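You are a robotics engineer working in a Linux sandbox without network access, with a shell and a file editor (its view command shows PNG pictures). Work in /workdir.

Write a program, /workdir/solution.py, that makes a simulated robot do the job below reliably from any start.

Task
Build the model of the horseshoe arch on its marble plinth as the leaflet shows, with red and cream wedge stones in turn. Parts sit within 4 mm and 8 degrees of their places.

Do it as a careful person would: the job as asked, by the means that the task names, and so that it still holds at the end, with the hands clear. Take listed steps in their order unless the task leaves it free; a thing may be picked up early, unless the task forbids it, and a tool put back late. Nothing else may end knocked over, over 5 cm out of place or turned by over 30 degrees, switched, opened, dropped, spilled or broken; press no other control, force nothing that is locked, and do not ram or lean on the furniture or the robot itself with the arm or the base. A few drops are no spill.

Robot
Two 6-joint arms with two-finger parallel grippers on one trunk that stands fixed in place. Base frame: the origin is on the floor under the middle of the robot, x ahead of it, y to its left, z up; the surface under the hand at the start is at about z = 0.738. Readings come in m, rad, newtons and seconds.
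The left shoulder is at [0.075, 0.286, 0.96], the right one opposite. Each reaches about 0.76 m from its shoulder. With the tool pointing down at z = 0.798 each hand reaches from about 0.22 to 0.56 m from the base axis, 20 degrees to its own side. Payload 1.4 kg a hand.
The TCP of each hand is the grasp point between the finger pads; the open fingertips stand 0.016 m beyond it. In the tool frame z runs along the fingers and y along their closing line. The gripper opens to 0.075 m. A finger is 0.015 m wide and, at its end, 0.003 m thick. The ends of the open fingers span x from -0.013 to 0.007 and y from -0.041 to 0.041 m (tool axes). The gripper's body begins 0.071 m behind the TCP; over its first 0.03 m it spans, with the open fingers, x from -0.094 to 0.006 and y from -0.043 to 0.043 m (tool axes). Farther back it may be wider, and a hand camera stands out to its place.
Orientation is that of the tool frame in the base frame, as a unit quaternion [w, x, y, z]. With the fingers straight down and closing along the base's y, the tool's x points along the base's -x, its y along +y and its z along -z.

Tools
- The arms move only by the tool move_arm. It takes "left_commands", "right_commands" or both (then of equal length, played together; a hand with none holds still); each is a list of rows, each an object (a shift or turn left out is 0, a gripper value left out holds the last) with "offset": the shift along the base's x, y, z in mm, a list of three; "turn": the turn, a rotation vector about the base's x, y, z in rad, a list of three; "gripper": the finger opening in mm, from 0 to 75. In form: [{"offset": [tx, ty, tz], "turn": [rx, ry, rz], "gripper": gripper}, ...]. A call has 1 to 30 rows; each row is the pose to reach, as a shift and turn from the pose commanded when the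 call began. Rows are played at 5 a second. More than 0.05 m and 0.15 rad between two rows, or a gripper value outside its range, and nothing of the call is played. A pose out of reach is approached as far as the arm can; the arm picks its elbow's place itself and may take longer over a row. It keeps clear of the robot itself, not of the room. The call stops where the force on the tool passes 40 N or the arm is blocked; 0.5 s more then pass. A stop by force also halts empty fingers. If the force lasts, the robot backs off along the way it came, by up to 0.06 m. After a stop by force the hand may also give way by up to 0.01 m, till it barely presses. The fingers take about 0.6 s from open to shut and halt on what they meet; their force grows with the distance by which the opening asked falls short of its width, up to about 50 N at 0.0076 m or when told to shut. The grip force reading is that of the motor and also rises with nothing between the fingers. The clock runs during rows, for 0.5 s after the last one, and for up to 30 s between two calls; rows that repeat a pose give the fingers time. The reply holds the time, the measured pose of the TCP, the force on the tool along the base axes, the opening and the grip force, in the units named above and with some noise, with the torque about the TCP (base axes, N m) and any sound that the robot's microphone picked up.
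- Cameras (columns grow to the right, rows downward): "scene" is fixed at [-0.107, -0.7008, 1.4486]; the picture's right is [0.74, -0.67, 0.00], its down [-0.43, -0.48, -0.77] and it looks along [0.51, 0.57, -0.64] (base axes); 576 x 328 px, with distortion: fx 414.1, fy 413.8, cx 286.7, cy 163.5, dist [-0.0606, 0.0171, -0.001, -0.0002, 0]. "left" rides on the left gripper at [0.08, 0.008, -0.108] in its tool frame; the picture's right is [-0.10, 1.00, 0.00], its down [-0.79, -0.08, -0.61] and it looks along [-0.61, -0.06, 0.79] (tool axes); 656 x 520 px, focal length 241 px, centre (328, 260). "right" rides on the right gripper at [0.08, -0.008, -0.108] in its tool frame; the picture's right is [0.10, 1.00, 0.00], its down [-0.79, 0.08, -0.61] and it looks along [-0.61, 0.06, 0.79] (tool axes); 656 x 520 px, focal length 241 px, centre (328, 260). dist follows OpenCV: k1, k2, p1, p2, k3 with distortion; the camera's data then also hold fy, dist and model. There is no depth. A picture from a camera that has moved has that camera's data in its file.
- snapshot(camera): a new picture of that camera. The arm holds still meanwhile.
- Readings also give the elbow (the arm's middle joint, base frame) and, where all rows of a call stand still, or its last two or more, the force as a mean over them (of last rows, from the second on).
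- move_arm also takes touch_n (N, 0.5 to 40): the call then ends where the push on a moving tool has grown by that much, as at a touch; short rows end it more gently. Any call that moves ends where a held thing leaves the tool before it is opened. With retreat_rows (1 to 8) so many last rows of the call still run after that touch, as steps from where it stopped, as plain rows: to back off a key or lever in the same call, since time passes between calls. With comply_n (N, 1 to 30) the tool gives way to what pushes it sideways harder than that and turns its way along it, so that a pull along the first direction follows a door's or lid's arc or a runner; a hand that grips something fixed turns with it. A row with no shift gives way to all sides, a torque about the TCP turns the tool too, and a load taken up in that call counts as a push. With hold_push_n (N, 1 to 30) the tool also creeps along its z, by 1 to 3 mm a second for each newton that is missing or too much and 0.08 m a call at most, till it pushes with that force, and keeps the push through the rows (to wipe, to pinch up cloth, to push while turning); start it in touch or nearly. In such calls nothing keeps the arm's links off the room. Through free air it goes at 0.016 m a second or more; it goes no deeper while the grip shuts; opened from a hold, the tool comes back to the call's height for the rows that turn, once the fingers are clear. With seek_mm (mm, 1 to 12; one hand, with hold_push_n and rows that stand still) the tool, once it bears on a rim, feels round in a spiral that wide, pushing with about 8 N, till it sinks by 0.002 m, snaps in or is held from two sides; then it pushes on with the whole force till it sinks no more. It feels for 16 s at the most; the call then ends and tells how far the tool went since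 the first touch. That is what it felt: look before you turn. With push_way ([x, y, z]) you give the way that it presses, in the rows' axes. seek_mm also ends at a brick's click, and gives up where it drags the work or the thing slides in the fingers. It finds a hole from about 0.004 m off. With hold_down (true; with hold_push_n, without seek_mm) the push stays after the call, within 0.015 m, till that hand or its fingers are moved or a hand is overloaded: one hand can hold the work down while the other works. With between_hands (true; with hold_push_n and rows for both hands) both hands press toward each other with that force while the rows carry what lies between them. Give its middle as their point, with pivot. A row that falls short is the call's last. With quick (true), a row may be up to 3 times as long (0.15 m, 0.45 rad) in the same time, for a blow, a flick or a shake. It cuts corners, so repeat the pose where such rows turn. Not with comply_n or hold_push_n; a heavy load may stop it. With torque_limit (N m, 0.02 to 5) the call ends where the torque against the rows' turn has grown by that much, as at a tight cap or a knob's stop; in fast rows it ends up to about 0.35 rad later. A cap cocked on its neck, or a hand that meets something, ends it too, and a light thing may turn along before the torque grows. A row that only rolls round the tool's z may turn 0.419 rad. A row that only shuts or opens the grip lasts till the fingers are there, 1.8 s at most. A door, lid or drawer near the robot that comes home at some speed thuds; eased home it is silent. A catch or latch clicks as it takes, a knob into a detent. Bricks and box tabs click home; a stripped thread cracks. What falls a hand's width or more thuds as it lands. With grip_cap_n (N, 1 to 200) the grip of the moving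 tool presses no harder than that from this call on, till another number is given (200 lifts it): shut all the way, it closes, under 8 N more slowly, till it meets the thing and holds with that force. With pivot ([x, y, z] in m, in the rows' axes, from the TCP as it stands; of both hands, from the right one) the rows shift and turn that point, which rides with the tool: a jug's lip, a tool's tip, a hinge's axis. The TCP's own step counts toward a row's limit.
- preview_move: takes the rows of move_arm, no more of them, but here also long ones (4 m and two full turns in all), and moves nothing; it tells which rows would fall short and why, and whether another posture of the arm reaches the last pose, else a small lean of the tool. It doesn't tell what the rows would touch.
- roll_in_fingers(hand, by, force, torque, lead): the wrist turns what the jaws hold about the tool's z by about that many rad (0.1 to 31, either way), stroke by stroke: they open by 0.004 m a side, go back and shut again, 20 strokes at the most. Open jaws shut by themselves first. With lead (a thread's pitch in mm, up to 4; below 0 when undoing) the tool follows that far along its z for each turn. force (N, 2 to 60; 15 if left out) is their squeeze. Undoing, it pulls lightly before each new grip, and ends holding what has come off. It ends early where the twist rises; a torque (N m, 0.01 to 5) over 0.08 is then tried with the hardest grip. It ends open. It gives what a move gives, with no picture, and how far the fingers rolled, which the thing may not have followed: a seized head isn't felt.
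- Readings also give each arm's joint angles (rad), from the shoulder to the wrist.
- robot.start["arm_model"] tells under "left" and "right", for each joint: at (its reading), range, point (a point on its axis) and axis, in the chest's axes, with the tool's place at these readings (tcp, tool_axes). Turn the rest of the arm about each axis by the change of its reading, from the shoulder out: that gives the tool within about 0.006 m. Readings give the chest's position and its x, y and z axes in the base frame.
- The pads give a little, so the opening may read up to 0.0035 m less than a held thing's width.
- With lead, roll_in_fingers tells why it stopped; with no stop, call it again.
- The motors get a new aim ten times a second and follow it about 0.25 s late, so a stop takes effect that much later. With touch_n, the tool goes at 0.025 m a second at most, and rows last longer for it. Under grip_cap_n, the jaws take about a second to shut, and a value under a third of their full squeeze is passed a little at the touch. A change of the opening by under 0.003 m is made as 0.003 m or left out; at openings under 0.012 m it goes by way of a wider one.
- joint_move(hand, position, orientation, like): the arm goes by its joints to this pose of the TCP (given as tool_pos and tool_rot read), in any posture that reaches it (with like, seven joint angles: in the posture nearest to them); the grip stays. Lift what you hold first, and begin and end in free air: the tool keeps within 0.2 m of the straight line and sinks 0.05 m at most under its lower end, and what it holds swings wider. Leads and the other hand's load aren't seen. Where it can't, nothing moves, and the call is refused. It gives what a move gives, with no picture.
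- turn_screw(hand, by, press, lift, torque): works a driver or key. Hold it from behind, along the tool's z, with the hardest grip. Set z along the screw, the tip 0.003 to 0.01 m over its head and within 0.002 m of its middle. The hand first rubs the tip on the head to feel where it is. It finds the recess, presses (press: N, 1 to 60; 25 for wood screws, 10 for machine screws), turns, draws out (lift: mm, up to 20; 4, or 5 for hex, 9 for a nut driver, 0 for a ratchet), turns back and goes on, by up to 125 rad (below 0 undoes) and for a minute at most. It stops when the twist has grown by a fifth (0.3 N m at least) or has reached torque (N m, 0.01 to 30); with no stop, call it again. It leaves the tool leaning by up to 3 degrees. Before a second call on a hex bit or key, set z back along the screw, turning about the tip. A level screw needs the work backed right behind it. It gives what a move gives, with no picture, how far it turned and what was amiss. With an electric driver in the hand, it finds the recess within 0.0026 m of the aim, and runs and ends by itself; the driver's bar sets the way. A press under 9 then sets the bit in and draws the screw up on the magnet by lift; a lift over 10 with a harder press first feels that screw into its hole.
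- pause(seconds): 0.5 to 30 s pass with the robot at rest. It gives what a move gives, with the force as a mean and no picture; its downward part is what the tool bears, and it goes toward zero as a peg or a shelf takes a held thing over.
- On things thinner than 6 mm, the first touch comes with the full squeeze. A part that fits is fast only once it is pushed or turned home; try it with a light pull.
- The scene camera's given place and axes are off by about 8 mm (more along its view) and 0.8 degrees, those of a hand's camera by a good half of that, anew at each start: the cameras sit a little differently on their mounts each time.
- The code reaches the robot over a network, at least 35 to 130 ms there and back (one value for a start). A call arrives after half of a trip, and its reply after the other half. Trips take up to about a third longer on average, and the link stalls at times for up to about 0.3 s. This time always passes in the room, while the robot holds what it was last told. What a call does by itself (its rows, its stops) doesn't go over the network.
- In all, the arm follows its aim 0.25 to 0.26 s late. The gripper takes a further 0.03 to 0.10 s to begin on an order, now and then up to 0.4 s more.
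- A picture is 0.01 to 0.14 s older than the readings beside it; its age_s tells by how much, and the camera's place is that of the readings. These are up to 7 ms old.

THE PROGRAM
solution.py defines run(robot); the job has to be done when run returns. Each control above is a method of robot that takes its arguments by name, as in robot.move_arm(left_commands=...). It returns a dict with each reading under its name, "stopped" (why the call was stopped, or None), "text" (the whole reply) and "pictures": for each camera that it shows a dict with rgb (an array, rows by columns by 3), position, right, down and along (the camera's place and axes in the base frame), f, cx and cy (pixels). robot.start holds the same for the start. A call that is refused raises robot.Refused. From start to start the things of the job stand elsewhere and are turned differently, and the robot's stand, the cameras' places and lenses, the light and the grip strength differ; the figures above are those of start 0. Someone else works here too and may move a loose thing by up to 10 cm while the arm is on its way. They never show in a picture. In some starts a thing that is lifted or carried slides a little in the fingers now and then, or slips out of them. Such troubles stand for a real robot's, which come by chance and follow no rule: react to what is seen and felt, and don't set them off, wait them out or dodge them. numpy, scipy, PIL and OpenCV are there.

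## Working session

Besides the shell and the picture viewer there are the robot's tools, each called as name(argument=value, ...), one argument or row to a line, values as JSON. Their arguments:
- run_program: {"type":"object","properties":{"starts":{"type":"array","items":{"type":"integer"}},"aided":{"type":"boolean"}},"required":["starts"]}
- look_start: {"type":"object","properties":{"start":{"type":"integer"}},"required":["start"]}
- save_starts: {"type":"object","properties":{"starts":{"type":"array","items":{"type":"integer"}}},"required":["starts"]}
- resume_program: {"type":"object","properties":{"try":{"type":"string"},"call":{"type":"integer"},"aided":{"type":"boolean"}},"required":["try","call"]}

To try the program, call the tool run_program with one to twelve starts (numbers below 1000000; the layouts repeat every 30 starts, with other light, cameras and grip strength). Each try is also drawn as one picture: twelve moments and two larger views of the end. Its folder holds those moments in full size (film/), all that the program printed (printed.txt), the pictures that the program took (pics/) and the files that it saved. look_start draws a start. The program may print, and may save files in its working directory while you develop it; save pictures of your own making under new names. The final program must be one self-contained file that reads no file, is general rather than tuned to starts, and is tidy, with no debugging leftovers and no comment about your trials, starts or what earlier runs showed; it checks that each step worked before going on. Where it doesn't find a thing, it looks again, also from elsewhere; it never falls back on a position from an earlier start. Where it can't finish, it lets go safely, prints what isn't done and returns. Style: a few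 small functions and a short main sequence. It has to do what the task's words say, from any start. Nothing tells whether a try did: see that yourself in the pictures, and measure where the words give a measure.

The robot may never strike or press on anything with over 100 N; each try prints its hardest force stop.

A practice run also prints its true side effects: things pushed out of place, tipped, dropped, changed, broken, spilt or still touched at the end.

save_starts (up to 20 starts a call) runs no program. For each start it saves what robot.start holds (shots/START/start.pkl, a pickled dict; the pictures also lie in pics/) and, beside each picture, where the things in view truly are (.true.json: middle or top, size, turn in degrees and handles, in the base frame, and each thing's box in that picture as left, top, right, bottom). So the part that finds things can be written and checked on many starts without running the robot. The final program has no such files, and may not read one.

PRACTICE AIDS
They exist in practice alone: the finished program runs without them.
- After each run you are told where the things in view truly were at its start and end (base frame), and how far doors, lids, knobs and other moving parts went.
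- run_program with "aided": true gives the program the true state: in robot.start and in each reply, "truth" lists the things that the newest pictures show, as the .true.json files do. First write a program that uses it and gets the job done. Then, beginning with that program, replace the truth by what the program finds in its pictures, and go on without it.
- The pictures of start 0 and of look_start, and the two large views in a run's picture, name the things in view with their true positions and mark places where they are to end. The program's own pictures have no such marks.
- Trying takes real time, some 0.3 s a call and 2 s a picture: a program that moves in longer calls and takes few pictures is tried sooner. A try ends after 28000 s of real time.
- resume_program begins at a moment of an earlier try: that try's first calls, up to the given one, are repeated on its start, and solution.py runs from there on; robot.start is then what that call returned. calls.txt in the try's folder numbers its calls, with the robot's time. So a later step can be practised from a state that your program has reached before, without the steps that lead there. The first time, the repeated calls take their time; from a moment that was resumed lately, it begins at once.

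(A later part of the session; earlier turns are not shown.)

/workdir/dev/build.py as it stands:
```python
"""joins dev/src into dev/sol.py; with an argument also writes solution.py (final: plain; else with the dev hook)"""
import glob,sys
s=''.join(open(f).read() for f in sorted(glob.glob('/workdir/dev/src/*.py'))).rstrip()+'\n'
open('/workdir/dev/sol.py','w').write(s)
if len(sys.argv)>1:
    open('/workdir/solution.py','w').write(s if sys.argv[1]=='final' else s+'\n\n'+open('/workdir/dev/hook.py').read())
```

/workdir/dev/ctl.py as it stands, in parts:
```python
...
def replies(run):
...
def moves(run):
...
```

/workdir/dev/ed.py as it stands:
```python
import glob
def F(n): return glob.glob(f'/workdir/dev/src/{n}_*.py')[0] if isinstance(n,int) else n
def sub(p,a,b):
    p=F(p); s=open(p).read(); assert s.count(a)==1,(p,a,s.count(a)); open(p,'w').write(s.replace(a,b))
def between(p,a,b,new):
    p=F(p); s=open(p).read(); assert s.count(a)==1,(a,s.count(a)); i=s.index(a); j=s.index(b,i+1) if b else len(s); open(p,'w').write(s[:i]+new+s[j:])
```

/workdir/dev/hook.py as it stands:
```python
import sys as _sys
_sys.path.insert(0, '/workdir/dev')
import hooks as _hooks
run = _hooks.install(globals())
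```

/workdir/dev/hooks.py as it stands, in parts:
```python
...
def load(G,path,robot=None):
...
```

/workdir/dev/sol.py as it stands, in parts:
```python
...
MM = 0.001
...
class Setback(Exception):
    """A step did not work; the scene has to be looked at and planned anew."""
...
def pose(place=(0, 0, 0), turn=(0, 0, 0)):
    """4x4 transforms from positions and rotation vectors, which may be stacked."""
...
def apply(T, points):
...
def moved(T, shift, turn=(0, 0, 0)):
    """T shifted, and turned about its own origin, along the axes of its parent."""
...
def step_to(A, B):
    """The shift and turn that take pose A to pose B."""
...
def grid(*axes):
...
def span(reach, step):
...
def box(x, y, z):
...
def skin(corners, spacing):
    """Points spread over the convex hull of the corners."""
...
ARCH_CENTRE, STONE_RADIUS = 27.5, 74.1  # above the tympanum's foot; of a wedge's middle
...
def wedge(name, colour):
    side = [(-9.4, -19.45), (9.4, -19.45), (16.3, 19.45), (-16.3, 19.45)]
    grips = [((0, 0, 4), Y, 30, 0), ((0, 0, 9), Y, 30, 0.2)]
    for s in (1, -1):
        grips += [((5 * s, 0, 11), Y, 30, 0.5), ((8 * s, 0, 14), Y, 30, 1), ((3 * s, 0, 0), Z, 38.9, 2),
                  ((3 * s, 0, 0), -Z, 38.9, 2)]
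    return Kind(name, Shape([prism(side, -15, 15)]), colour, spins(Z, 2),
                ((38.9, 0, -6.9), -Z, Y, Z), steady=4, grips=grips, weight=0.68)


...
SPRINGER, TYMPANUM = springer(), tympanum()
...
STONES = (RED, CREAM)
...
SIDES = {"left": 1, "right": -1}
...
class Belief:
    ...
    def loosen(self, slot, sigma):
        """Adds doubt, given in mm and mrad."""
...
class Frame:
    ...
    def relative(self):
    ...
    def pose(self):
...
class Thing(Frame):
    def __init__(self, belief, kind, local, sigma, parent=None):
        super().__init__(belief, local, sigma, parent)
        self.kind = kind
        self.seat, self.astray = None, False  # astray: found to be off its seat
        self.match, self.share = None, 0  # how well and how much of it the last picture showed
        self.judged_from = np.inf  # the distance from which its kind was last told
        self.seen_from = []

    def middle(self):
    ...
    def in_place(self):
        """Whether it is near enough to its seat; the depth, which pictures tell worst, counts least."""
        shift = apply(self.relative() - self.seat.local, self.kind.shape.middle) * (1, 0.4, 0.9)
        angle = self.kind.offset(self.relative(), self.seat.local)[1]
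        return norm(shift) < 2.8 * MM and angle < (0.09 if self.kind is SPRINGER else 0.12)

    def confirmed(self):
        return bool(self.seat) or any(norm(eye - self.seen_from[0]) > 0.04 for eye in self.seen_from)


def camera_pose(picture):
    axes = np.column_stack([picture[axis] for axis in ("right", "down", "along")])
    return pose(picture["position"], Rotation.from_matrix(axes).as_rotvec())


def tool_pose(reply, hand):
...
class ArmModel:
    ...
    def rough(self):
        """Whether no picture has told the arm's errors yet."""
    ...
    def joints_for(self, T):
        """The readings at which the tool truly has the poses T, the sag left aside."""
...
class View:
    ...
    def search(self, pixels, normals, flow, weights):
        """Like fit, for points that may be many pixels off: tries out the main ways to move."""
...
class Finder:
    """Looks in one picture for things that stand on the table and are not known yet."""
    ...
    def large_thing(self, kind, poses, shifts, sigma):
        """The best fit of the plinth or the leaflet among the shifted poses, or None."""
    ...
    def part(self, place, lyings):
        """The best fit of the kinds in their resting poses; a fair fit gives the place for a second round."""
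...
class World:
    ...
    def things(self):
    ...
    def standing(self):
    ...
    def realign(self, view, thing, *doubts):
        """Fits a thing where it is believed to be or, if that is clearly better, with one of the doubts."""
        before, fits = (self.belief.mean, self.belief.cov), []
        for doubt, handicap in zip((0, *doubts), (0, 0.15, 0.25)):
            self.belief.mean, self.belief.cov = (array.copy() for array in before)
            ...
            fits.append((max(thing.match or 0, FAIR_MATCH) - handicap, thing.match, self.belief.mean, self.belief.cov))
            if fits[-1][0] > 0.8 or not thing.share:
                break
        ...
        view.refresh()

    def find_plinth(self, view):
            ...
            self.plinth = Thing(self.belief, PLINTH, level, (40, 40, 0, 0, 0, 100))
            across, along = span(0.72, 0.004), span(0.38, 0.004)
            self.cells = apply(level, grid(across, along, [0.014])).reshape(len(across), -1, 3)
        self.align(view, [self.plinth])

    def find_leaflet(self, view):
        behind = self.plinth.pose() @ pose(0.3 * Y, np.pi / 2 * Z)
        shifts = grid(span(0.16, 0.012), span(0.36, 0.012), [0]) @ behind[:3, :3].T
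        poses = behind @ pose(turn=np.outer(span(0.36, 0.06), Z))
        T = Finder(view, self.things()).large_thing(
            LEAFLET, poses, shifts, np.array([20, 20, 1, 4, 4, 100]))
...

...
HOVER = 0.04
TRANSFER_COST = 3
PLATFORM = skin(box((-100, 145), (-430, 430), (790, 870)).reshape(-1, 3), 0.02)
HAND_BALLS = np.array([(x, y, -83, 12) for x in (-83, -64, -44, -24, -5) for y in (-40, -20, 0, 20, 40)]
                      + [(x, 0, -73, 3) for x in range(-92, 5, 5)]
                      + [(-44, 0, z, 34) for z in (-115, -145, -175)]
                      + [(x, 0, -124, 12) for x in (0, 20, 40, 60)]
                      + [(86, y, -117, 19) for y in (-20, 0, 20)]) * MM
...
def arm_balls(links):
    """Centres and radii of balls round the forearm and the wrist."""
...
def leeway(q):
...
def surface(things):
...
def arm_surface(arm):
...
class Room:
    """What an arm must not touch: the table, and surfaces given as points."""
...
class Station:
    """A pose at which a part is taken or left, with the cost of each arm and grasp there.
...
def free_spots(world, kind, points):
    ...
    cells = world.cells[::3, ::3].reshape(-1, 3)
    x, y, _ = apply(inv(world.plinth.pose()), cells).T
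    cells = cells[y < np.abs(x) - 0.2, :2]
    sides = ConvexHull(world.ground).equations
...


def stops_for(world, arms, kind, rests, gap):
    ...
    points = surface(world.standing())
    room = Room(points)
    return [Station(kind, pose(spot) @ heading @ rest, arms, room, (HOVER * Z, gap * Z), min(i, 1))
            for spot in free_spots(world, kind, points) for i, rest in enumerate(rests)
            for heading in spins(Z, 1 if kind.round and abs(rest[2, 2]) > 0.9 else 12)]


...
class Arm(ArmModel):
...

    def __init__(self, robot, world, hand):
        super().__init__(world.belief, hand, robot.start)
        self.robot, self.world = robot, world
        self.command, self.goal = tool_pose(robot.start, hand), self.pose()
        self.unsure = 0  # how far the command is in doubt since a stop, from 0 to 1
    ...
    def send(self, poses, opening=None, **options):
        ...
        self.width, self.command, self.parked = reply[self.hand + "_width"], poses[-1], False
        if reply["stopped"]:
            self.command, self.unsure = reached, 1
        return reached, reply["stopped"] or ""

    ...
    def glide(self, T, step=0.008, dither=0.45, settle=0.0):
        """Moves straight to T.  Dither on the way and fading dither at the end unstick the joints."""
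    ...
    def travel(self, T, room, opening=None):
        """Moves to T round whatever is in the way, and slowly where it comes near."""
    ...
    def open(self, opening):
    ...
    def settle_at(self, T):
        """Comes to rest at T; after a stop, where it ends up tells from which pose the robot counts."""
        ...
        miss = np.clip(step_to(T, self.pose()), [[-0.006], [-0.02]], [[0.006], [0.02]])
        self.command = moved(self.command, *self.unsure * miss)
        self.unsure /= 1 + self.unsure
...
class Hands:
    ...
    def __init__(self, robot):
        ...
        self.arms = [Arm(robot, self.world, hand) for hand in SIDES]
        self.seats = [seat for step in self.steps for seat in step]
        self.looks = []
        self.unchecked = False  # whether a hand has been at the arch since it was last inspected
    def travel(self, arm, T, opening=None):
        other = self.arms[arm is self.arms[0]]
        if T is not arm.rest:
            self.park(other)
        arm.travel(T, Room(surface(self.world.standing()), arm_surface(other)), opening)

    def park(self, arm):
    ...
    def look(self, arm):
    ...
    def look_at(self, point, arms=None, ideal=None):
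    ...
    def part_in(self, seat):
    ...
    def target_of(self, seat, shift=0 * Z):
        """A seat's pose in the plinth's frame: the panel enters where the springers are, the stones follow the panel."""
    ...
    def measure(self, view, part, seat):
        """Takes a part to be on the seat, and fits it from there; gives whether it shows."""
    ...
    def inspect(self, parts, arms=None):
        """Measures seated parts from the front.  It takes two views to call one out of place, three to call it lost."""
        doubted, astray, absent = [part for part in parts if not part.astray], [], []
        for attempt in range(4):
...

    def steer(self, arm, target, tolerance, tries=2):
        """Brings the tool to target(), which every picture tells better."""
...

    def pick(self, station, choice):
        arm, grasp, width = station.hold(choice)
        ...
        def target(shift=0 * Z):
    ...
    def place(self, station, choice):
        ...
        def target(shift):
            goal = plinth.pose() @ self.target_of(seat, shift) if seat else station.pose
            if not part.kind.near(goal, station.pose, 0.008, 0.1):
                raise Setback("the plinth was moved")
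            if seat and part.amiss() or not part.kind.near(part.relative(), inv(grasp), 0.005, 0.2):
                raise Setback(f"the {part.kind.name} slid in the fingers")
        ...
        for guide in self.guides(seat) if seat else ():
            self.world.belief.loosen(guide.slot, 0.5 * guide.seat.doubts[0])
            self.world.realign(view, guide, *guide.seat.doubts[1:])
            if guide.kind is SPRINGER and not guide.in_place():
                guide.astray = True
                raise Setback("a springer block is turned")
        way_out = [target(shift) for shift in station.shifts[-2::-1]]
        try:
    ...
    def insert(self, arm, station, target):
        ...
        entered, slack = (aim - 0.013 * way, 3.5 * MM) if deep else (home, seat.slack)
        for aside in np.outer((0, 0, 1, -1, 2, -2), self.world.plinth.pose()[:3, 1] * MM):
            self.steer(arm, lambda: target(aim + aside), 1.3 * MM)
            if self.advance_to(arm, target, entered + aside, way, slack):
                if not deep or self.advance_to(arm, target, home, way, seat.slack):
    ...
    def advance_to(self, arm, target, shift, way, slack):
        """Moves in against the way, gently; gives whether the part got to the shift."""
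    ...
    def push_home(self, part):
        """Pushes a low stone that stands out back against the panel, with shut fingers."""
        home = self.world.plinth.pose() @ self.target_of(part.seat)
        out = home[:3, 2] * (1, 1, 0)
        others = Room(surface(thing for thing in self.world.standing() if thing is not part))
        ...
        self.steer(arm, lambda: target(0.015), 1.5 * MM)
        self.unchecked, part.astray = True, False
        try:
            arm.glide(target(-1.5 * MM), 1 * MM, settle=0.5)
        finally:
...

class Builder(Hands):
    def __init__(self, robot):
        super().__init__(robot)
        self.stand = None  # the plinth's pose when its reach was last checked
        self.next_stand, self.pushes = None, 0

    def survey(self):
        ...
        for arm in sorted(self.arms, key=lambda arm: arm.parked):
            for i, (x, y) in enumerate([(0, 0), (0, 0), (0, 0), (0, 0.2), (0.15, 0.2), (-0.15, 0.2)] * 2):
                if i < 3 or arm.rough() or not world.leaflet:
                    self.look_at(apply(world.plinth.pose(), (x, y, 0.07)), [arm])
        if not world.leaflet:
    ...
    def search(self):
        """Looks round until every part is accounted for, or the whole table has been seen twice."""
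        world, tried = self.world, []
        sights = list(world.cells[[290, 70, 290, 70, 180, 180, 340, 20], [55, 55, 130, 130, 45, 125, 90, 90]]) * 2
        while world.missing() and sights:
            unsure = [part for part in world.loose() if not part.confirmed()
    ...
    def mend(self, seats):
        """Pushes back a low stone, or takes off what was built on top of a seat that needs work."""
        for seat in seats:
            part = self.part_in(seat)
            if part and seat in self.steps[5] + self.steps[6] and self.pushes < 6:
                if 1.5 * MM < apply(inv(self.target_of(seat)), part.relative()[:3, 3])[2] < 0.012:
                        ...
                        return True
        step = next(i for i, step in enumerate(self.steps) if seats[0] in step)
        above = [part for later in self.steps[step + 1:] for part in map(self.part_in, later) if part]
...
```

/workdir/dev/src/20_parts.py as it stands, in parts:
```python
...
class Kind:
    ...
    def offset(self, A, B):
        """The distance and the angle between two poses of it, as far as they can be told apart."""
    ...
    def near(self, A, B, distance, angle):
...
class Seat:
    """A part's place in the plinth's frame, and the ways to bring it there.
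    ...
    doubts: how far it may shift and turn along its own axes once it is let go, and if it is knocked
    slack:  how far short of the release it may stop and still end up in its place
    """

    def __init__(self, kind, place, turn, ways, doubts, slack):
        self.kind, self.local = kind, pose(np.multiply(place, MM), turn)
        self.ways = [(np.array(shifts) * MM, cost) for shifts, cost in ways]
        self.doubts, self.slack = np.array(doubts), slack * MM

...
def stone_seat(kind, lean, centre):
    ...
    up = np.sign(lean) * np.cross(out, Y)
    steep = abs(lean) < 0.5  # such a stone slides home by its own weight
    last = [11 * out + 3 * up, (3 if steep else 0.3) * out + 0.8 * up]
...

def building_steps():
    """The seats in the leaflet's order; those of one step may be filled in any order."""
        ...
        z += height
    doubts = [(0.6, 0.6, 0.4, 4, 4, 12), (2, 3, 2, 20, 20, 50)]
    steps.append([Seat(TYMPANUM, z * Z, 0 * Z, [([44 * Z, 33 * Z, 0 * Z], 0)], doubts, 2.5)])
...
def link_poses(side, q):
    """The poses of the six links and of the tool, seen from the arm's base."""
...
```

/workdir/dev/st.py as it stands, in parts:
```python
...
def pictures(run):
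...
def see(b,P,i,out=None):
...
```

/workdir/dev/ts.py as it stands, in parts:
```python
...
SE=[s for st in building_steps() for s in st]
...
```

```bash
cd /workdir/dev && export OMP_NUM_THREADS=1 && cat > tin2.py <<'E'
from ts import *
R=np.load(sys.argv[1]); R=R[(R[:,1]>0)&np.isfinite(R[:,8])]
for i in range(6,18):
    r=R[R[:,0]==i]
    if len(r):
        A=SE[i].local[:3,:3]; d=(r[:,5:8]-r[:,8:11])@A
        print(i,len(r),'bias',d.mean(0),'sd',d.std(0),'match %.3f'%r[:,3].mean(),'max est %.1f'%norm(r[:,5:8]*(1,.4,.9),axis=1).max())
E
python build.py; (time python tin.py 019_start68 019_start72 019_start66 019_start60) 2>&1 | tail -12 | cut -c1-200; python tin2.py /tmp/tin8.npy
sed -i 's/(16.3, 19.45), (-16.3, 19.45)\]/(16.2, 18.8), (-16.2, 18.8)]/' sol.py; python tin.py 019_start68 019_start72 019_start66 019_start60 | tail -12 | cut -c1-200; python tin2.py /tmp/tin8.npy
```

```text
72 285 110 s9 ok1 m0.91/0.6 est[ 2.5 -1.2  0.4] true[ 3.2 -1.6  0.6]
72 309 119 s9 ok1 m0.85/0.6 est[ 2.4 -0.9  0.3] true[ 3.2 -1.6  0.6]
72 333 128 s9 ok1 m0.90/0.4 est[ 1.8 -1.9  0.7] true[ 3.2 -1.6  0.6]
72 357 137 s9 ok1 m0.87/0.4 est[ 2.3 -1.4  0.6] true[ 3.2 -1.6  0.6]
72 396 151 s9 ok1 m0.85/0.6 est[ 2.5 -1.   0.7] true[ 3.2 -1.6  0.6]
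72 418 159 s9 ok1 m0.83/0.6 est[ 2.5 -1.2  0.8] true[ 3.2 -1.6  0.6]
72 445 169 s9 ok1 m0.80/0.4 est[ 2.5 -1.4  0.8] true[ 3.2 -1.6  0.6]
72 470 178 s9 ok1 m0.86/0.6 est[ 2.5 -1.3  0.8] true[ 3.2 -1.6  0.6]

real	0m20.973s
user	0m20.591s
sys	0m0.182s
6 6 bias [ 0.1  0.4 -0.1] sd [0.3 0.4 0.1] match 0.760 max est 0.4
7 6 bias [ 0.4 -0.5 -0.2] sd [0.2 0.5 0.1] match 0.761 max est 0.3
8 39 bias [-0.2 -0.8  0.5] sd [0.4 0.6 0.6] match 1.109 max est 1.3
9 15 bias [-0.6 -0.3 -0.7] sd [0.5 0.7 0.2] match 0.841 max est 2.7
10 33 bias [ 0.5 -1.2 -0.2] sd [0.6 1.3 0.4] match 0.875 max est 1.5
11 26 bias [-0.7 -1.  -0.1] sd [0.4 0.9 0.3] match 0.833 max est 1.3
13 8 bias [-0.2 -0.9 -0.1] sd [0.5 0.9 0.3] match 0.846 max est 1.1
14 5 bias [ 0.1  0.2 -0. ] sd [0.2 0.4 0.3] match 0.914 max est 1.3
15 9 bias [-0.3 -0.6 -0.3] sd [0.4 1.1 0.3] match 0.870 max est 1.3
16 9 bias [-0.  -0.4  0.2] sd [0.3 0.6 0.7] match 0.851 max est 1.7
17 2 bias [-0.1 -1.5  0. ] sd [0.2 1.2 0.6] match 0.766 max est 1.1
68 518 191 s17 ok0 m0.54/1.0 est[ 1.  -1.1  0.4] true[ 0.   0.  -0.3]
72 333 128 s9 ok1 m0.85/0.4 est[ 2.4 -1.9  0.8] true[ 3.5 -1.6  0.7]
6 6 bias [ 0.1  0.4 -0.2] sd [0.3 0.4 0.1] match 0.760 max est 0.4
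7 6 bias [ 0.4 -0.5 -0.3] sd [0.2 0.5 0.1] match 0.760 max est 0.4
8 39 bias [-0.2 -0.7  0.3] sd [0.4 0.6 0.6] match 1.108 max est 1.1
9 15 bias [-0.5 -0.2 -0.5] sd [0.5 0.7 0.2] match 0.823 max est 3.2
10 33 bias [ 0.4 -1.1  0. ] sd [0.6 1.3 0.4] match 0.866 max est 1.9
11 26 bias [-0.6 -0.9  0.1] sd [0.4 0.9 0.3] match 0.830 max est 1.8
13 8 bias [-0.1 -0.8  0.1] sd [0.5 0.9 0.2] match 0.851 max est 1.2
14 5 bias [0.1 0.3 0.1] sd [0.2 0.4 0.3] match 0.907 max est 1.0
15 9 bias [-0.2 -0.4 -0.2] sd [0.4 1.  0.3] match 0.872 max est 1.2
16 9 bias [-0.  -0.3  0.3] sd [0.2 0.6 0.7] match 0.835 max est 1.5
17 1 bias [-0.2 -0.2 -0.5] sd [0. 0. 0.] match 0.728 max est 0.6
```

```bash
cd /workdir/dev && export OMP_NUM_THREADS=1 && python build.py && cat oor.py; python oor.py 01 | cut -c1-260 | tail -12; grep -m3 " pick St(tymp" /workdir/runs/019_start61/log.txt; cat > fold.py <<'E'
from ctl import *
import glob
R=[]
for d in sorted(glob.glob('/workdir/runs/01[89]_*')):
    run=d.split('/')[-1]
    for n,h,Q,q,r in moves(run):
        L=link_poses(SIDES[h],Q[-1]); c=apply(L[-1],HAND_BALLS[:,:3])
        t=np.clip((c-L[1][:3,3])@L[1][:3,2],-0.06,.264); d=(norm(c-L[1][:3,3]-t[:,None]*L[1][:3,2],axis=1)-HAND_BALLS[:,3]).min()
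        d0=(norm(c-np.clip(c[:,2:],-.1,0)*Z,axis=1)-HAND_BALLS[:,3]).min()
        R.append((min(d,d0),d,d0,run[-2:],n,'body' in r['text'],np.degrees(Q[-1]).round(),np.degrees(q-Q[-1]).round()))
R.sort(key=lambda r:r[0]); seen=set()
for r in R:
    k=(r[3],r[4]//15,r[5])
    if k not in seen and (len(seen)<12 or r[5]): seen.add(k); print('%.3f %.3f'%r[1:3],*r[3:])
E
python fold.py
```

```text
from ctl import *
import glob,re,collections
for d in sorted(glob.glob(f'/workdir/runs/{sys.argv[1]}_*')):
    run=d.split('/')[-1]; st,L=replies(run); out=collections.defaultdict(list)
    for n,name,kw,r in L:
        for l in r['text'].split('\n'):
            if 'out of reach' in l or 'short by' in l:
                h=l.split()[0]
                for why,a,b in re.findall(r"row \d+: ([^;]*); short by ([\d.]+) m and ([\d.]+) rad",l)[:1]:
                    out[why].append(f"{n}{h[0]}:{float(a)*1e3:.0f}/{float(b):.2f}")
    for k,v in out.items(): print(run,k,len(v),*v[:12])
 213   473   78  pick St(tympanum [327. 335. 738.]) 53 left tilt 42 grip [ 0.  0. 58.] w37 cost 2.1 q [ -4.  -0. 165. -24.  95.   6.]
0.068 0.144 62 19 False [ 17.   8. 117.  79.  78. -18.] [-0.  1. -0. -0.  0.  0.]
0.072 0.100 61 216 False [ -4. -14. 161.  -6.  95.   6.] [0. 0. 0. 0. 0. 0.]
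0.075 0.105 61 280 False [ -5. -11. 154.   3.  93.   6.] [ 0.  1.  1.  1.  0. -0.]
0.089 0.108 60 15 False [ 18. -34. 136.  34.  75.   4.] [ 0.  0. -0.  0. -0. -0.]
0.089 0.171 61 21 False [-21.  -1. 107.  80. 100.  16.] [ 0.  0.  0. -0. -0.  0.]
0.091 0.172 61 68 False [-27.  -1. 106.  79.  96.  11.] [ 0. -0.  1. -1. -0.  0.]
0.091 0.184 67 17 False [-23.   2. 103.  82.  89.   7.] [ 0. -0.  0. -0. -0.  0.]
0.091 0.153 67 769 False [ 13.   2. 112.  79. 111.  33.] [-0. -0. -1.  0. -0. -1.]
0.093 0.174 61 468 False [-34.  -1. 106.  78.  93.   7.] [-0.  0. -1.  0. -0.  0.]
0.097 0.182 68 341 False [-28.  -1. 103.  80.  98.  13.] [ 0.  0. -0.  0. -0.  0.]
0.097 0.184 68 17 False [-21.  -0. 102.  80. 101.  17.] [-0.  0. -0.  0.  0. -0.]
0.098 0.183 68 627 False [-28.  -1. 103.  79.  97.  12.] [ 0.  0. -0.  0. -0. -0.]
0.103 0.104 61 217 True [ -4.  -1. 165. -24.  95.   6.] [  0. -12.  -4.  16.   0.   0.]
```

```bash
cd /workdir/dev && export OMP_NUM_THREADS=1 && cat > fold.py <<'E'
from ctl import *
import glob
R=[]; tree=cKDTree(PLATFORM)
def gap(h,q):
    L=pose((.06,.3*SIDES[h],.96))@link_poses(SIDES[h],q); c=np.r_[apply(L[-1],HAND_BALLS[:,:3]),arm_balls(L[None])[0][0]]; r=np.r_[HAND_BALLS[:,3],arm_balls(L[None])[1]]
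    d=tree.query(c)[0]-r; return d.min(),d.argmin(),(c[d.argmin()]*1e3).round()
for d in sorted(glob.glob('/workdir/runs/01[89]_*')):
    run=d.split('/')[-1]
    for n,h,Q,q,r in moves(run):
        R.append((*gap(h,Q[-1]),run[-2:],n,'body' in r['text'],gap(h,q)))
R.sort(key=lambda r:r[0]); seen=set()
for r in R:
    k=(r[3],r[4]//15,r[5])
    if k not in seen and (len(seen)<8 or r[5]): seen.add(k); print('%.3f'%r[0],*r[1:-1],'%.3f'%r[-1][0],r[-1][2])
E
python fold.py; python mont.py 019_start61 1 raw >/dev/null 2>&1; ls /workdir/runs/019_start61/film | head -20
```

```text
0.009 52 [173. -43. 848.] 71 182 False 0.008 [172. -42. 847.]
0.014 54 [177. 320. 867.] 61 216 False 0.013 [176. 319. 867.]
0.014 52 [173. -65. 882.] 60 77 False 0.014 [172. -65. 882.]
0.014 54 [177. 320. 827.] 61 217 True 0.013 [177. 319. 863.]
0.015 52 [178. -44. 874.] 69 360 False 0.016 [179. -44. 874.]
0.015 52 [173. -42. 888.] 71 179 False 0.016 [173. -42. 890.]
0.019 54 [182. 320. 843.] 61 277 False 0.019 [182. 320. 845.]
0.021 54 [185. -24. 830.] 68 983 False 0.021 [185. -27. 828.]
00_0s.png
01_54s.png
02_108s.png
03_189s.png
04_296s.png
05_422s.png
06_655s.png
07_862s.png
08_1068s.png
09_1325s.png
10_1558s.png
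11_1914s.png
```

```bash
cd /workdir/dev && export OMP_NUM_THREADS=1 && cp -r src ../tmp/src_v3 && cat > e30.py <<'E'
from ed import *
# --- seats
sub(20,'''    slack:  how far short of the release it may stop and still end up in its place
    """

    def __init__(self, kind, place, turn, ways, doubts, slack):''','''    slack:  how far short of the release it may stop and still end up in its place
    low:    whether it is a stone's seat that can be reached by a level push
    """

    def __init__(self, kind, place, turn, ways, doubts, slack, low=False):''')
sub(20,"self.doubts, self.slack = np.array(doubts), slack * MM","self.doubts, self.slack, self.low = np.array(doubts), slack * MM, low")
between(20,"    steep = abs(lean) < 0.5","def building_steps",'''    steep, level = abs(lean) < 0.5, abs(lean) > 1.2
    gap, slack = (3, 2) if steep else (-1, 2.3) if level else (0.3, 1.3)  # a steep stone slides home by itself
    last = [11 * out + 3 * up, gap * out + 0.8 * up]
    ways = [([14 * out + rise * Z, *last], cost) for rise, cost in ((30 if steep else 16, 0), (8, 1))]
    doubts = [(0.7, 0.5, 1.5, 25, 8, 5), (2, 1, 6, 150, 20, 10), (2, 7, 8, 350, 20, 20)]
    return Seat(kind, centre * Z + STONE_RADIUS * out, lean * Y, ways, doubts, slack, abs(lean) > 0.9)


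''')
# --- belief
sub(30,'''        self.seat, self.astray = None, False  # astray: found to be off its seat
''','''        self.seat, self.astray, self.pushes = None, False, 0  # astray: found to be off its seat
''')
between(30,'        """Whether it is near enough to its seat;','    def confirmed','''        """Whether it is near enough to its seat; the depth, which pictures tell worst, counts least.

        A stone that a push can still set right is held to a stricter measure.
        """
        shift = apply(self.relative() - self.seat.local, self.kind.shape.middle) * (1, 0.4, 0.9)
        angle = self.kind.offset(self.relative(), self.seat.local)[1]
        limit = (2.2, 2.8, 3.1)[self.pushes] if self.stands_out() else 2.9
        return norm(shift) < limit * MM and angle < (0.09 if self.kind is SPRINGER else 0.12)

    def stands_out(self):
        """Whether it is a low stone that a push toward the panel would bring nearer to its seat."""
        return self.seat.low and self.pushes < 3 and 1.5 * MM < (inv(self.seat.local) @ self.relative())[2, 3] < 0.012

''')
# --- finding
sub(40,'''        """Fits a thing where it is believed to be or, if that is clearly better, with one of the doubts."""
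        before, fits = (self.belief.mean, self.belief.cov), []
        for doubt, handicap in zip((0, *doubts), (0, 0.15, 0.25)):''','''        """Fits a thing where it is believed to be or, if enough of it shows to fit clearly better, with a doubt."""
        before, fits = (self.belief.mean, self.belief.cov), []
        for doubt, handicap, share in zip((0, *doubts), (0, 0.15, 0.25), (0.25, 0.45, 1)):''')
sub(40,"if fits[-1][0] > 0.8 or not thing.share:","if fits[-1][0] > 0.8 or thing.share < share:")
sub(40,'''            across, along = span(0.72, 0.004), span(0.38, 0.004)
            self.cells = apply(level, grid(across, along, [0.014])).reshape(len(across), -1, 3)''','''            ahead, across = span(0.4, 0.004), span(0.76, 0.004)
            self.cells = level[:3, 3] + grid(ahead, across, [0.014]).reshape(len(ahead), -1, 3)''')
between(40,"        behind = self.plinth.pose() @ pose(0.3 * Y","        T = Finder(view, self.things()).large_thing(",'''        poses = pose(self.plinth.pose()[:3, 3] + 0.27 * X, np.outer(span(0.42, 0.06), Z))
        shifts = grid(span(0.16, 0.012), span(0.36, 0.012), [0])
''')
# --- planning
sub(50,"PLATFORM = skin(box((-100, 145), (-430, 430), (790, 870)).reshape(-1, 3), 0.02)",
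'''PLATFORM = np.concatenate([skin(box(x, y, (790, 870)).reshape(-1, 3), 0.015) for x, y in (
    ((0, 145), (-430, 430)), ((100, 162), (220, 380)), ((100, 162), (-380, -220)))])''')
sub(50,'''    x, y, _ = apply(inv(world.plinth.pose()), cells).T
    cells = cells[y < np.abs(x) - 0.2, :2]''','''    x, y, _ = (cells - world.plinth.middle()).T
    cells = cells[x < np.abs(y) - 0.18, :2]''')
sub(50,'''    room = Room(points)
    return [Station(kind, pose(spot) @ heading @ rest, arms, room, (HOVER * Z, gap * Z), min(i, 1))
''','''    room, front = Room(points), min(x for x, _ in world.ground)
    return [Station(kind, pose(spot) @ heading @ rest, arms, room, (HOVER * Z, gap * Z),
                    min(i, 1) + np.exp((front - spot[0]) / 0.04))
''')
# --- acting
sub(60,'''    def __init__(self, robot, world, hand):
        super().__init__(world.belief, hand, robot.start)
        self.robot, self.world = robot, world
''','''    def __init__(self, robot, world, hand):
        super().__init__(world.belief, hand, robot.start)
        self.robot, self.world, self.other = robot, world, None
''')
sub(60,'''        if reply["stopped"]:
            self.command, self.unsure = reached, 1
''','''        for arm in (self, self.other) if reply["stopped"] else ():
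            arm.command, arm.unsure = tool_pose(reply, arm.hand), 1
''')
sub(60,'''        self.command = moved(self.command, *self.unsure * miss)''','''        self.unsure = max(self.unsure, 0.5 * (2 * MM < norm(miss[0]) < 6 * MM))
        self.command = moved(self.command, *self.unsure * miss)''')
sub(60,'''        self.seats = [seat for step in self.steps for seat in step]
''','''        self.arms[0].other, self.arms[1].other = self.arms[::-1]
        self.seats = [seat for step in self.steps for seat in step]
''')
sub(60,'''        other = self.arms[arm is self.arms[0]]
        if T is not arm.rest:
            self.park(other)
        arm.travel(T, Room(surface(self.world.standing()), arm_surface(other)), opening)''','''        if T is not arm.rest:
            self.park(arm.other)
        arm.travel(T, Room(surface(self.world.standing()), arm_surface(arm.other)), opening)''')
sub(60,"doubted, astray, absent = [part for part in parts if not part.astray], [], []","doubted, astray, absent = list(parts), [part for part in parts if part.astray], []")
between(60,"    def steer(self","    def pick(",'''    def steer(self, arm, target, tolerance):
        """Brings the tool to target(), which every picture tells better."""
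        for grace in (0, 1, 2, 2):
            if leeway(arm.joints_for(target())) < -0.03:
                break
            arm.settle_at(target())
            self.look(arm)
            shift, turn = step_to(arm.pose(), target())
            if np.hypot(norm(shift * (1, 1, 0.6)), 0.04 * norm(turn)) < tolerance + grace * MM:
                return
        raise Setback("the hand does not get to its place")

''')
sub(60,'''            goal = plinth.pose() @ self.target_of(seat, shift) if seat else station.pose
            if not part.kind.near(goal, station.pose, 0.008, 0.1):
                raise Setback("the plinth was moved")
''','''            goal = plinth.pose() @ self.target_of(seat, shift) if seat else station.pose
            if seat and not part.kind.near(plinth.pose() @ seat.local, station.pose, 0.008, 0.1):
                raise Setback("the plinth was moved")
''')
sub(60,'''            self.world.belief.loosen(guide.slot, 0.5 * guide.seat.doubts[0])
            self.world.realign(view, guide, *guide.seat.doubts[1:])
            if guide.kind is SPRINGER and not guide.in_place():
                guide.astray = True
                raise Setback("a springer block is turned")
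''','''            if not self.measure(view, guide, guide.seat):
                self.measure(None, guide, guide.seat)
            elif not guide.in_place():
                self.inspect([guide], [arm])
                raise Setback(f"the {guide.kind.name} seems to have moved")
''')
sub(20,"doubts = [(0.6, 0.6, 0.4, 4, 4, 12), (2, 3, 2, 20, 20, 50)]","doubts = [(0.6, 0.6, 0.4, 4, 4, 12), (1.5, 2.5, 1.5, 12, 12, 35)]")
sub(60,'''        for aside in np.outer((0, 0, 1, -1, 2, -2), self.world.plinth.pose()[:3, 1] * MM):
            self.steer(arm, lambda: target(aim + aside), 1.3 * MM)
            if self.advance_to(arm, target, entered + aside, way, slack):''','''        for attempt, aside in enumerate(np.outer((0, 0, 1, -1, 2, -2, 0), self.world.plinth.pose()[:3, 1] * MM)):
            self.steer(arm, lambda: target(aim + aside), 1.3 * MM)
            wedged = 2.5 * MM * (attempt == 6 and seat.kind in STONES)  # a wedged stone settles once it is free
            if self.advance_to(arm, target, entered + aside, way, slack + wedged):''')
sub(60,"        self.unchecked, part.astray = True, False\n        try:\n            arm.glide(target(-1.5 * MM), 1 * MM, settle=0.5)","        self.unchecked, part.astray = True, False\n        try:\n            arm.glide(target(-2 * MM * part.pushes), 1 * MM, settle=0.5)")
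sub(60,'''        home = self.world.plinth.pose() @ self.target_of(part.seat)
        out =''','''        part.pushes += 1
        home = self.world.plinth.pose() @ self.target_of(part.seat)
        out =''')
sub(60,"        self.next_stand, self.pushes = None, 0\n","        self.next_stand = None\n")
between(60,"        for seat in seats:\n            part = self.part_in(seat)\n","        step = next(i for",'''        if any(part and part.stands_out() and self.push_home(part) for part in map(self.part_in, seats)):
            return True
''')
E
python e30.py && python build.py && grep -n "slid in the" -B12 /workdir/runs/019_start66/log.txt | head -30 | cut -c1-170
```

```text
489- 501  1102  174   -> [[St(red [ 326. -103.  751.]) St(red [458. -37. 980.])] [1012]]
490- 501  1102  174  pick St(red [ 326. -103.  751.]) 1012 right tilt 32 grip [-5.  0. 11.] w30 cost 2.6 q [ 50.  65.  68.  73. 108. -38.]
491- 505  1119  177   pic191 r off [-0.7  1.7  1.1] [ 4.  6. -1.] w43.4 n18 mar 0.84/0.3 red 0.75/1.0 sha 0.59/0.5  
492- 508  1126  177   pic192 r off [-1.   0.   0.3] [-1.  3. -1.] w43.4 n18 mar 0.71/0.2 red 0.68/1.0 foo 0.68/0.8  
493- 511  1131  177   pic193 r off [-2.4 -0.9 -3.7] [-9. 11.  1.] w29.5 n18 mar 0.83/0.3 red 0.77/0.7 sha 0.56/0.5  load [-0.  -0.   0.2  3.6 -6.9 -1.5]
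494- 511  1131  177  == advance
495- 511  1131  177  plan_transfer [left right] [red[ 324. -105.]] [seat17] 
496- 511  1131  178   -> [[St(red [ 324. -105.  787.]) St(red [458. -37. 980.])] [1201]]
497- 511  1131  178  place St(red [458. -37. 980.]) 1201 right tilt 48 grip [ 5.5 -0.  11.2] w30 cost 6.0 q [ 22.  31.  70.  51.  49. -46.]
498- 513  1138  180   pic194 r off [-0.1  1.2 -2.1] [-5.  4. -2.] w29.5 n18 red 0.83/0.7 cre 0.85/0.6  load [ 0.  -0.   0.   3.6 -4.8 -1.1]
499- 515  1142  180   pic195 r off [-0.6  1.2 -0.9] [-2.  2. -0.] w29.5 n18 red 0.68/0.5 cre 0.86/0.6  load [ 0.  -0.   0.   3.1 -4.2 -0.3]
500- 517  1146  180   pic196 r off [-0.2  0.7 -1.4] [-1.  2.  2.] w29.5 n18 mar 0.54/0.0 red 0.77/0.4 cre 0.86/0.6 LOW red[446. -82.] load [ -5.3  -0.1 -10.1   4.   -9.6 
501: 519  1149  180   !! SETBACK the red wedge stone slid in the fingers
502: 519  1149  180  PRINT Setback: the red wedge stone slid in the fingers
503- 519  1149  180  == advance
504- 519  1149  180  plan_transfer [left right] [red[456. -40.]] [seat17] 
505- 519  1149  181   -> [[St(red [ 456.  -40. 1037.]) St(red [ 326. -191.  751.]) St(red [458. -37. 980.])] [1201 1074]]
506- 519  1149  181  place St(red [ 326. -191.  751.]) 1201 right tilt 33 grip [-1.5  0.1  0.4] w30 cost 3.1 q [ -4.  39. 125.  22.  56.  83.]
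507- 521  1157  182   pic197 r off [-1.2  1.8  3.7] [ 4. -7. 11.] w29.5 n18 mar 0.68/0.3 red 0.76/0.7 sha 0.67/0.5  load [ 0.2 -0.  -0.3  5.9 -5.3 -1.3]
508: 521  1157  182   !! SETBACK the red wedge stone slid in the fingers
509: 521  1157  182  PRINT Setback: the red wedge stone slid in the fingers
```

```bash
cd /workdir/dev && cat > shr.py <<'E'
import glob,re,collections,numpy as np
D=collections.defaultdict(list)
for f in glob.glob('/workdir/runs/019_*/log.txt'):
    kind=None
    for l in open(f):
        m=re.search(r' pick St\((\w+)',l)
        if m: kind=m.group(1)[:3]
        if ' load [' in l:
            m=re.search(kind+r' ([\d.]+)/([\d.]+)',l)
            if m: D[kind].append((float(m.group(1)),float(m.group(2))))
for k,v in D.items():
    v=np.array(v); print(k,len(v),'match',np.percentile(v[:,0],[2,10,50]).round(2),'share',np.percentile(v[:,1],[2,10,30,50,90]))
E
python shr.py
```

```text
foo 140 match [0.57 0.68 0.79] share [0.8 0.8 0.9 0.9 0.9]
sha 128 match [0.59 0.67 0.78] share [0.7 0.7 0.8 0.8 0.8]
cap 137 match [0.51 0.62 0.69] share [0.8 0.8 0.9 0.9 0.9]
spr 138 match [0.67 0.71 0.78] share [0.8 0.8 0.8 0.8 0.9]
tym 82 match [0.78 0.82 0.89] share [0.7 0.8 0.9 0.9 0.9]
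red 413 match [0.58 0.66 0.83] share [0.2 0.3 0.5 0.6 0.8]
cre 380 match [0.71 0.77 0.9 ] share [0.3  0.59 0.7  0.8  0.8 ]
```

```bash
cd /workdir/dev && export OMP_NUM_THREADS=1 && cat > e31.py <<'E'
from ed import *
sub(40,"(0, 0.15, 0.25), (0.25, 0.45, 1)):","(0, 0.15, 0.25), (0.5 if thing.parent is view.arm else 0.25, 0.45, 1)):")
sub(40,'''        for doubt, handicap, share in zip((0, *doubts), (0, 0.15, 0.25), (0.5 if thing.parent is view.arm else 0.25, 0.45, 1)):''',
'''        shares = (0.5 if thing.parent is view.arm else 0.25, 0.45, 1)
        for doubt, handicap, share in zip((0, *doubts), (0, 0.15, 0.25), shares):''')
sub(60,'''            for i, (x, y) in enumerate([(0, 0), (0, 0), (0, 0), (0, 0.2), (0.15, 0.2), (-0.15, 0.2)] * 2):
                if i < 3 or arm.rough() or not world.leaflet:
                    self.look_at(apply(world.plinth.pose(), (x, y, 0.07)), [arm])''','''            for i, (x, y) in enumerate([(0, 0), (0, 0), (0, 0), (0.2, 0), (0.2, -0.15), (0.2, 0.15)] * 2):
                if i < 3 or arm.rough() or not world.leaflet:
                    self.look_at(world.plinth.middle() + (x, y, 0), [arm])''')
sub(60,"        sights = list(world.cells[[290, 70, 290, 70, 180, 180, 340, 20], [55, 55, 130, 130, 45, 125, 90, 90]]) * 2\n",
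"        sights = list(world.plinth.middle()[:2] + SIGHTS) * 2\n")
sub(60,'''class Builder(Hands):
''','''SIGHTS = [(-0.13, -0.38), (-0.13, 0.38), (0.15, -0.4), (0.15, 0.4), (-0.19, 0), (0.12, 0), (0, -0.62), (0, 0.62)]


class Builder(Hands):
''')
E
python e31.py && python build.py && ls *.py | tr '\n' ' ' && cat hook.py && sed -n 1,80p fake.py 2>/dev/null | head -5
```

```text
ba.py base.py build.py cols.py ctl.py ctl2.py dith.py dry.py e1.py e30.py e31.py ed.py fing.py fing2.py fitcams.py fold.py geo.py hook.py hooks.py kin.py kin2.py low.py low2.py mont.py oor.py res.py res2.py rp.py rs.py sc.py shr.py sol.py st.py t17.py t63.py t69.py tin.py tin2.py tl.py tmap.py tmem.py tp.py tp2.py tplan.py tr.py tr2.py ts.py tt.py txt.py import sys as _sys
_sys.path.insert(0, '/workdir/dev')
import hooks as _hooks
run = _hooks.install(globals())
```

```bash
cd /workdir/dev && export OMP_NUM_THREADS=1 && head -c 1500 dry.py; echo; cat > t71.py <<'E'
from st import *
run='019_start71'; st,L=replies(run); P=pictures(run)
class R: start=st
b=Builder(R)
for i in range(1,12):
    v=see(b,P,i); w=b.world
    print(i,len(w.parts),w.leaflet and (w.leaflet.middle()*1e3,round(w.leaflet.match or 0,2)))
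print([ (t['centre'],t['yaw']) for t in st['truth'] if 'leaf' in t['name']] if isinstance(st['truth'],list) else '')
E
python t71.py
```

```text
import sys; sys.path[:0]=['/workdir/dev','/workdir/tmp','/workdir']
from base import *
import solution, json
class Fake:
    start=pickle.load(open('/workdir/shots/0/start.pkl','rb')); start['truth']=json.load(open('/workdir/shots/0/pics/000_right.true.json'))['things']
    def move_arm(s,**k): return dict(stopped=None,text='')
    def snapshot(s,camera): return dict(pictures={camera:None})
os.chdir('/workdir/tmp'); solution.run(Fake()); print('ok')

1 6 (array([646.4,  77.8, 873.1]), np.float64(0.93))
2 9 (array([646.5,  78.1, 873.1]), np.float64(0.94))
3 9 (array([646.2,  78.4, 873.1]), np.float64(0.95))
4 10 (array([646.1,  78.4, 873.1]), np.float64(0.94))
5 11 (array([646. ,  78.5, 873. ]), np.float64(0.97))
6 11 (array([646. ,  78.5, 873. ]), np.float64(0.98))
7 13 (array([646. ,  78.5, 873. ]), np.float64(0.96))
8 14 (array([646. ,  78.6, 873. ]), np.float64(0.94))
9 16 (array([645.8,  78.5, 873.1]), np.float64(0.86))
10 16 (array([645.3,  78.2, 873.1]), np.float64(0.93))
11 16 (array([645.1,  78. , 873.1]), np.float64(0.85))
[]
```

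```bash
cd /workdir/dev && sed -i 's/"max_time":2600/"max_time":4500/' cfg.json && python build.py x && rm -f /workdir/STOP && df -h /workdir | tail -1 && du -sh /workdir/runs
```

```text
/dev/vda        252G   12G   70G  14% /
9.2G	/workdir/runs
```

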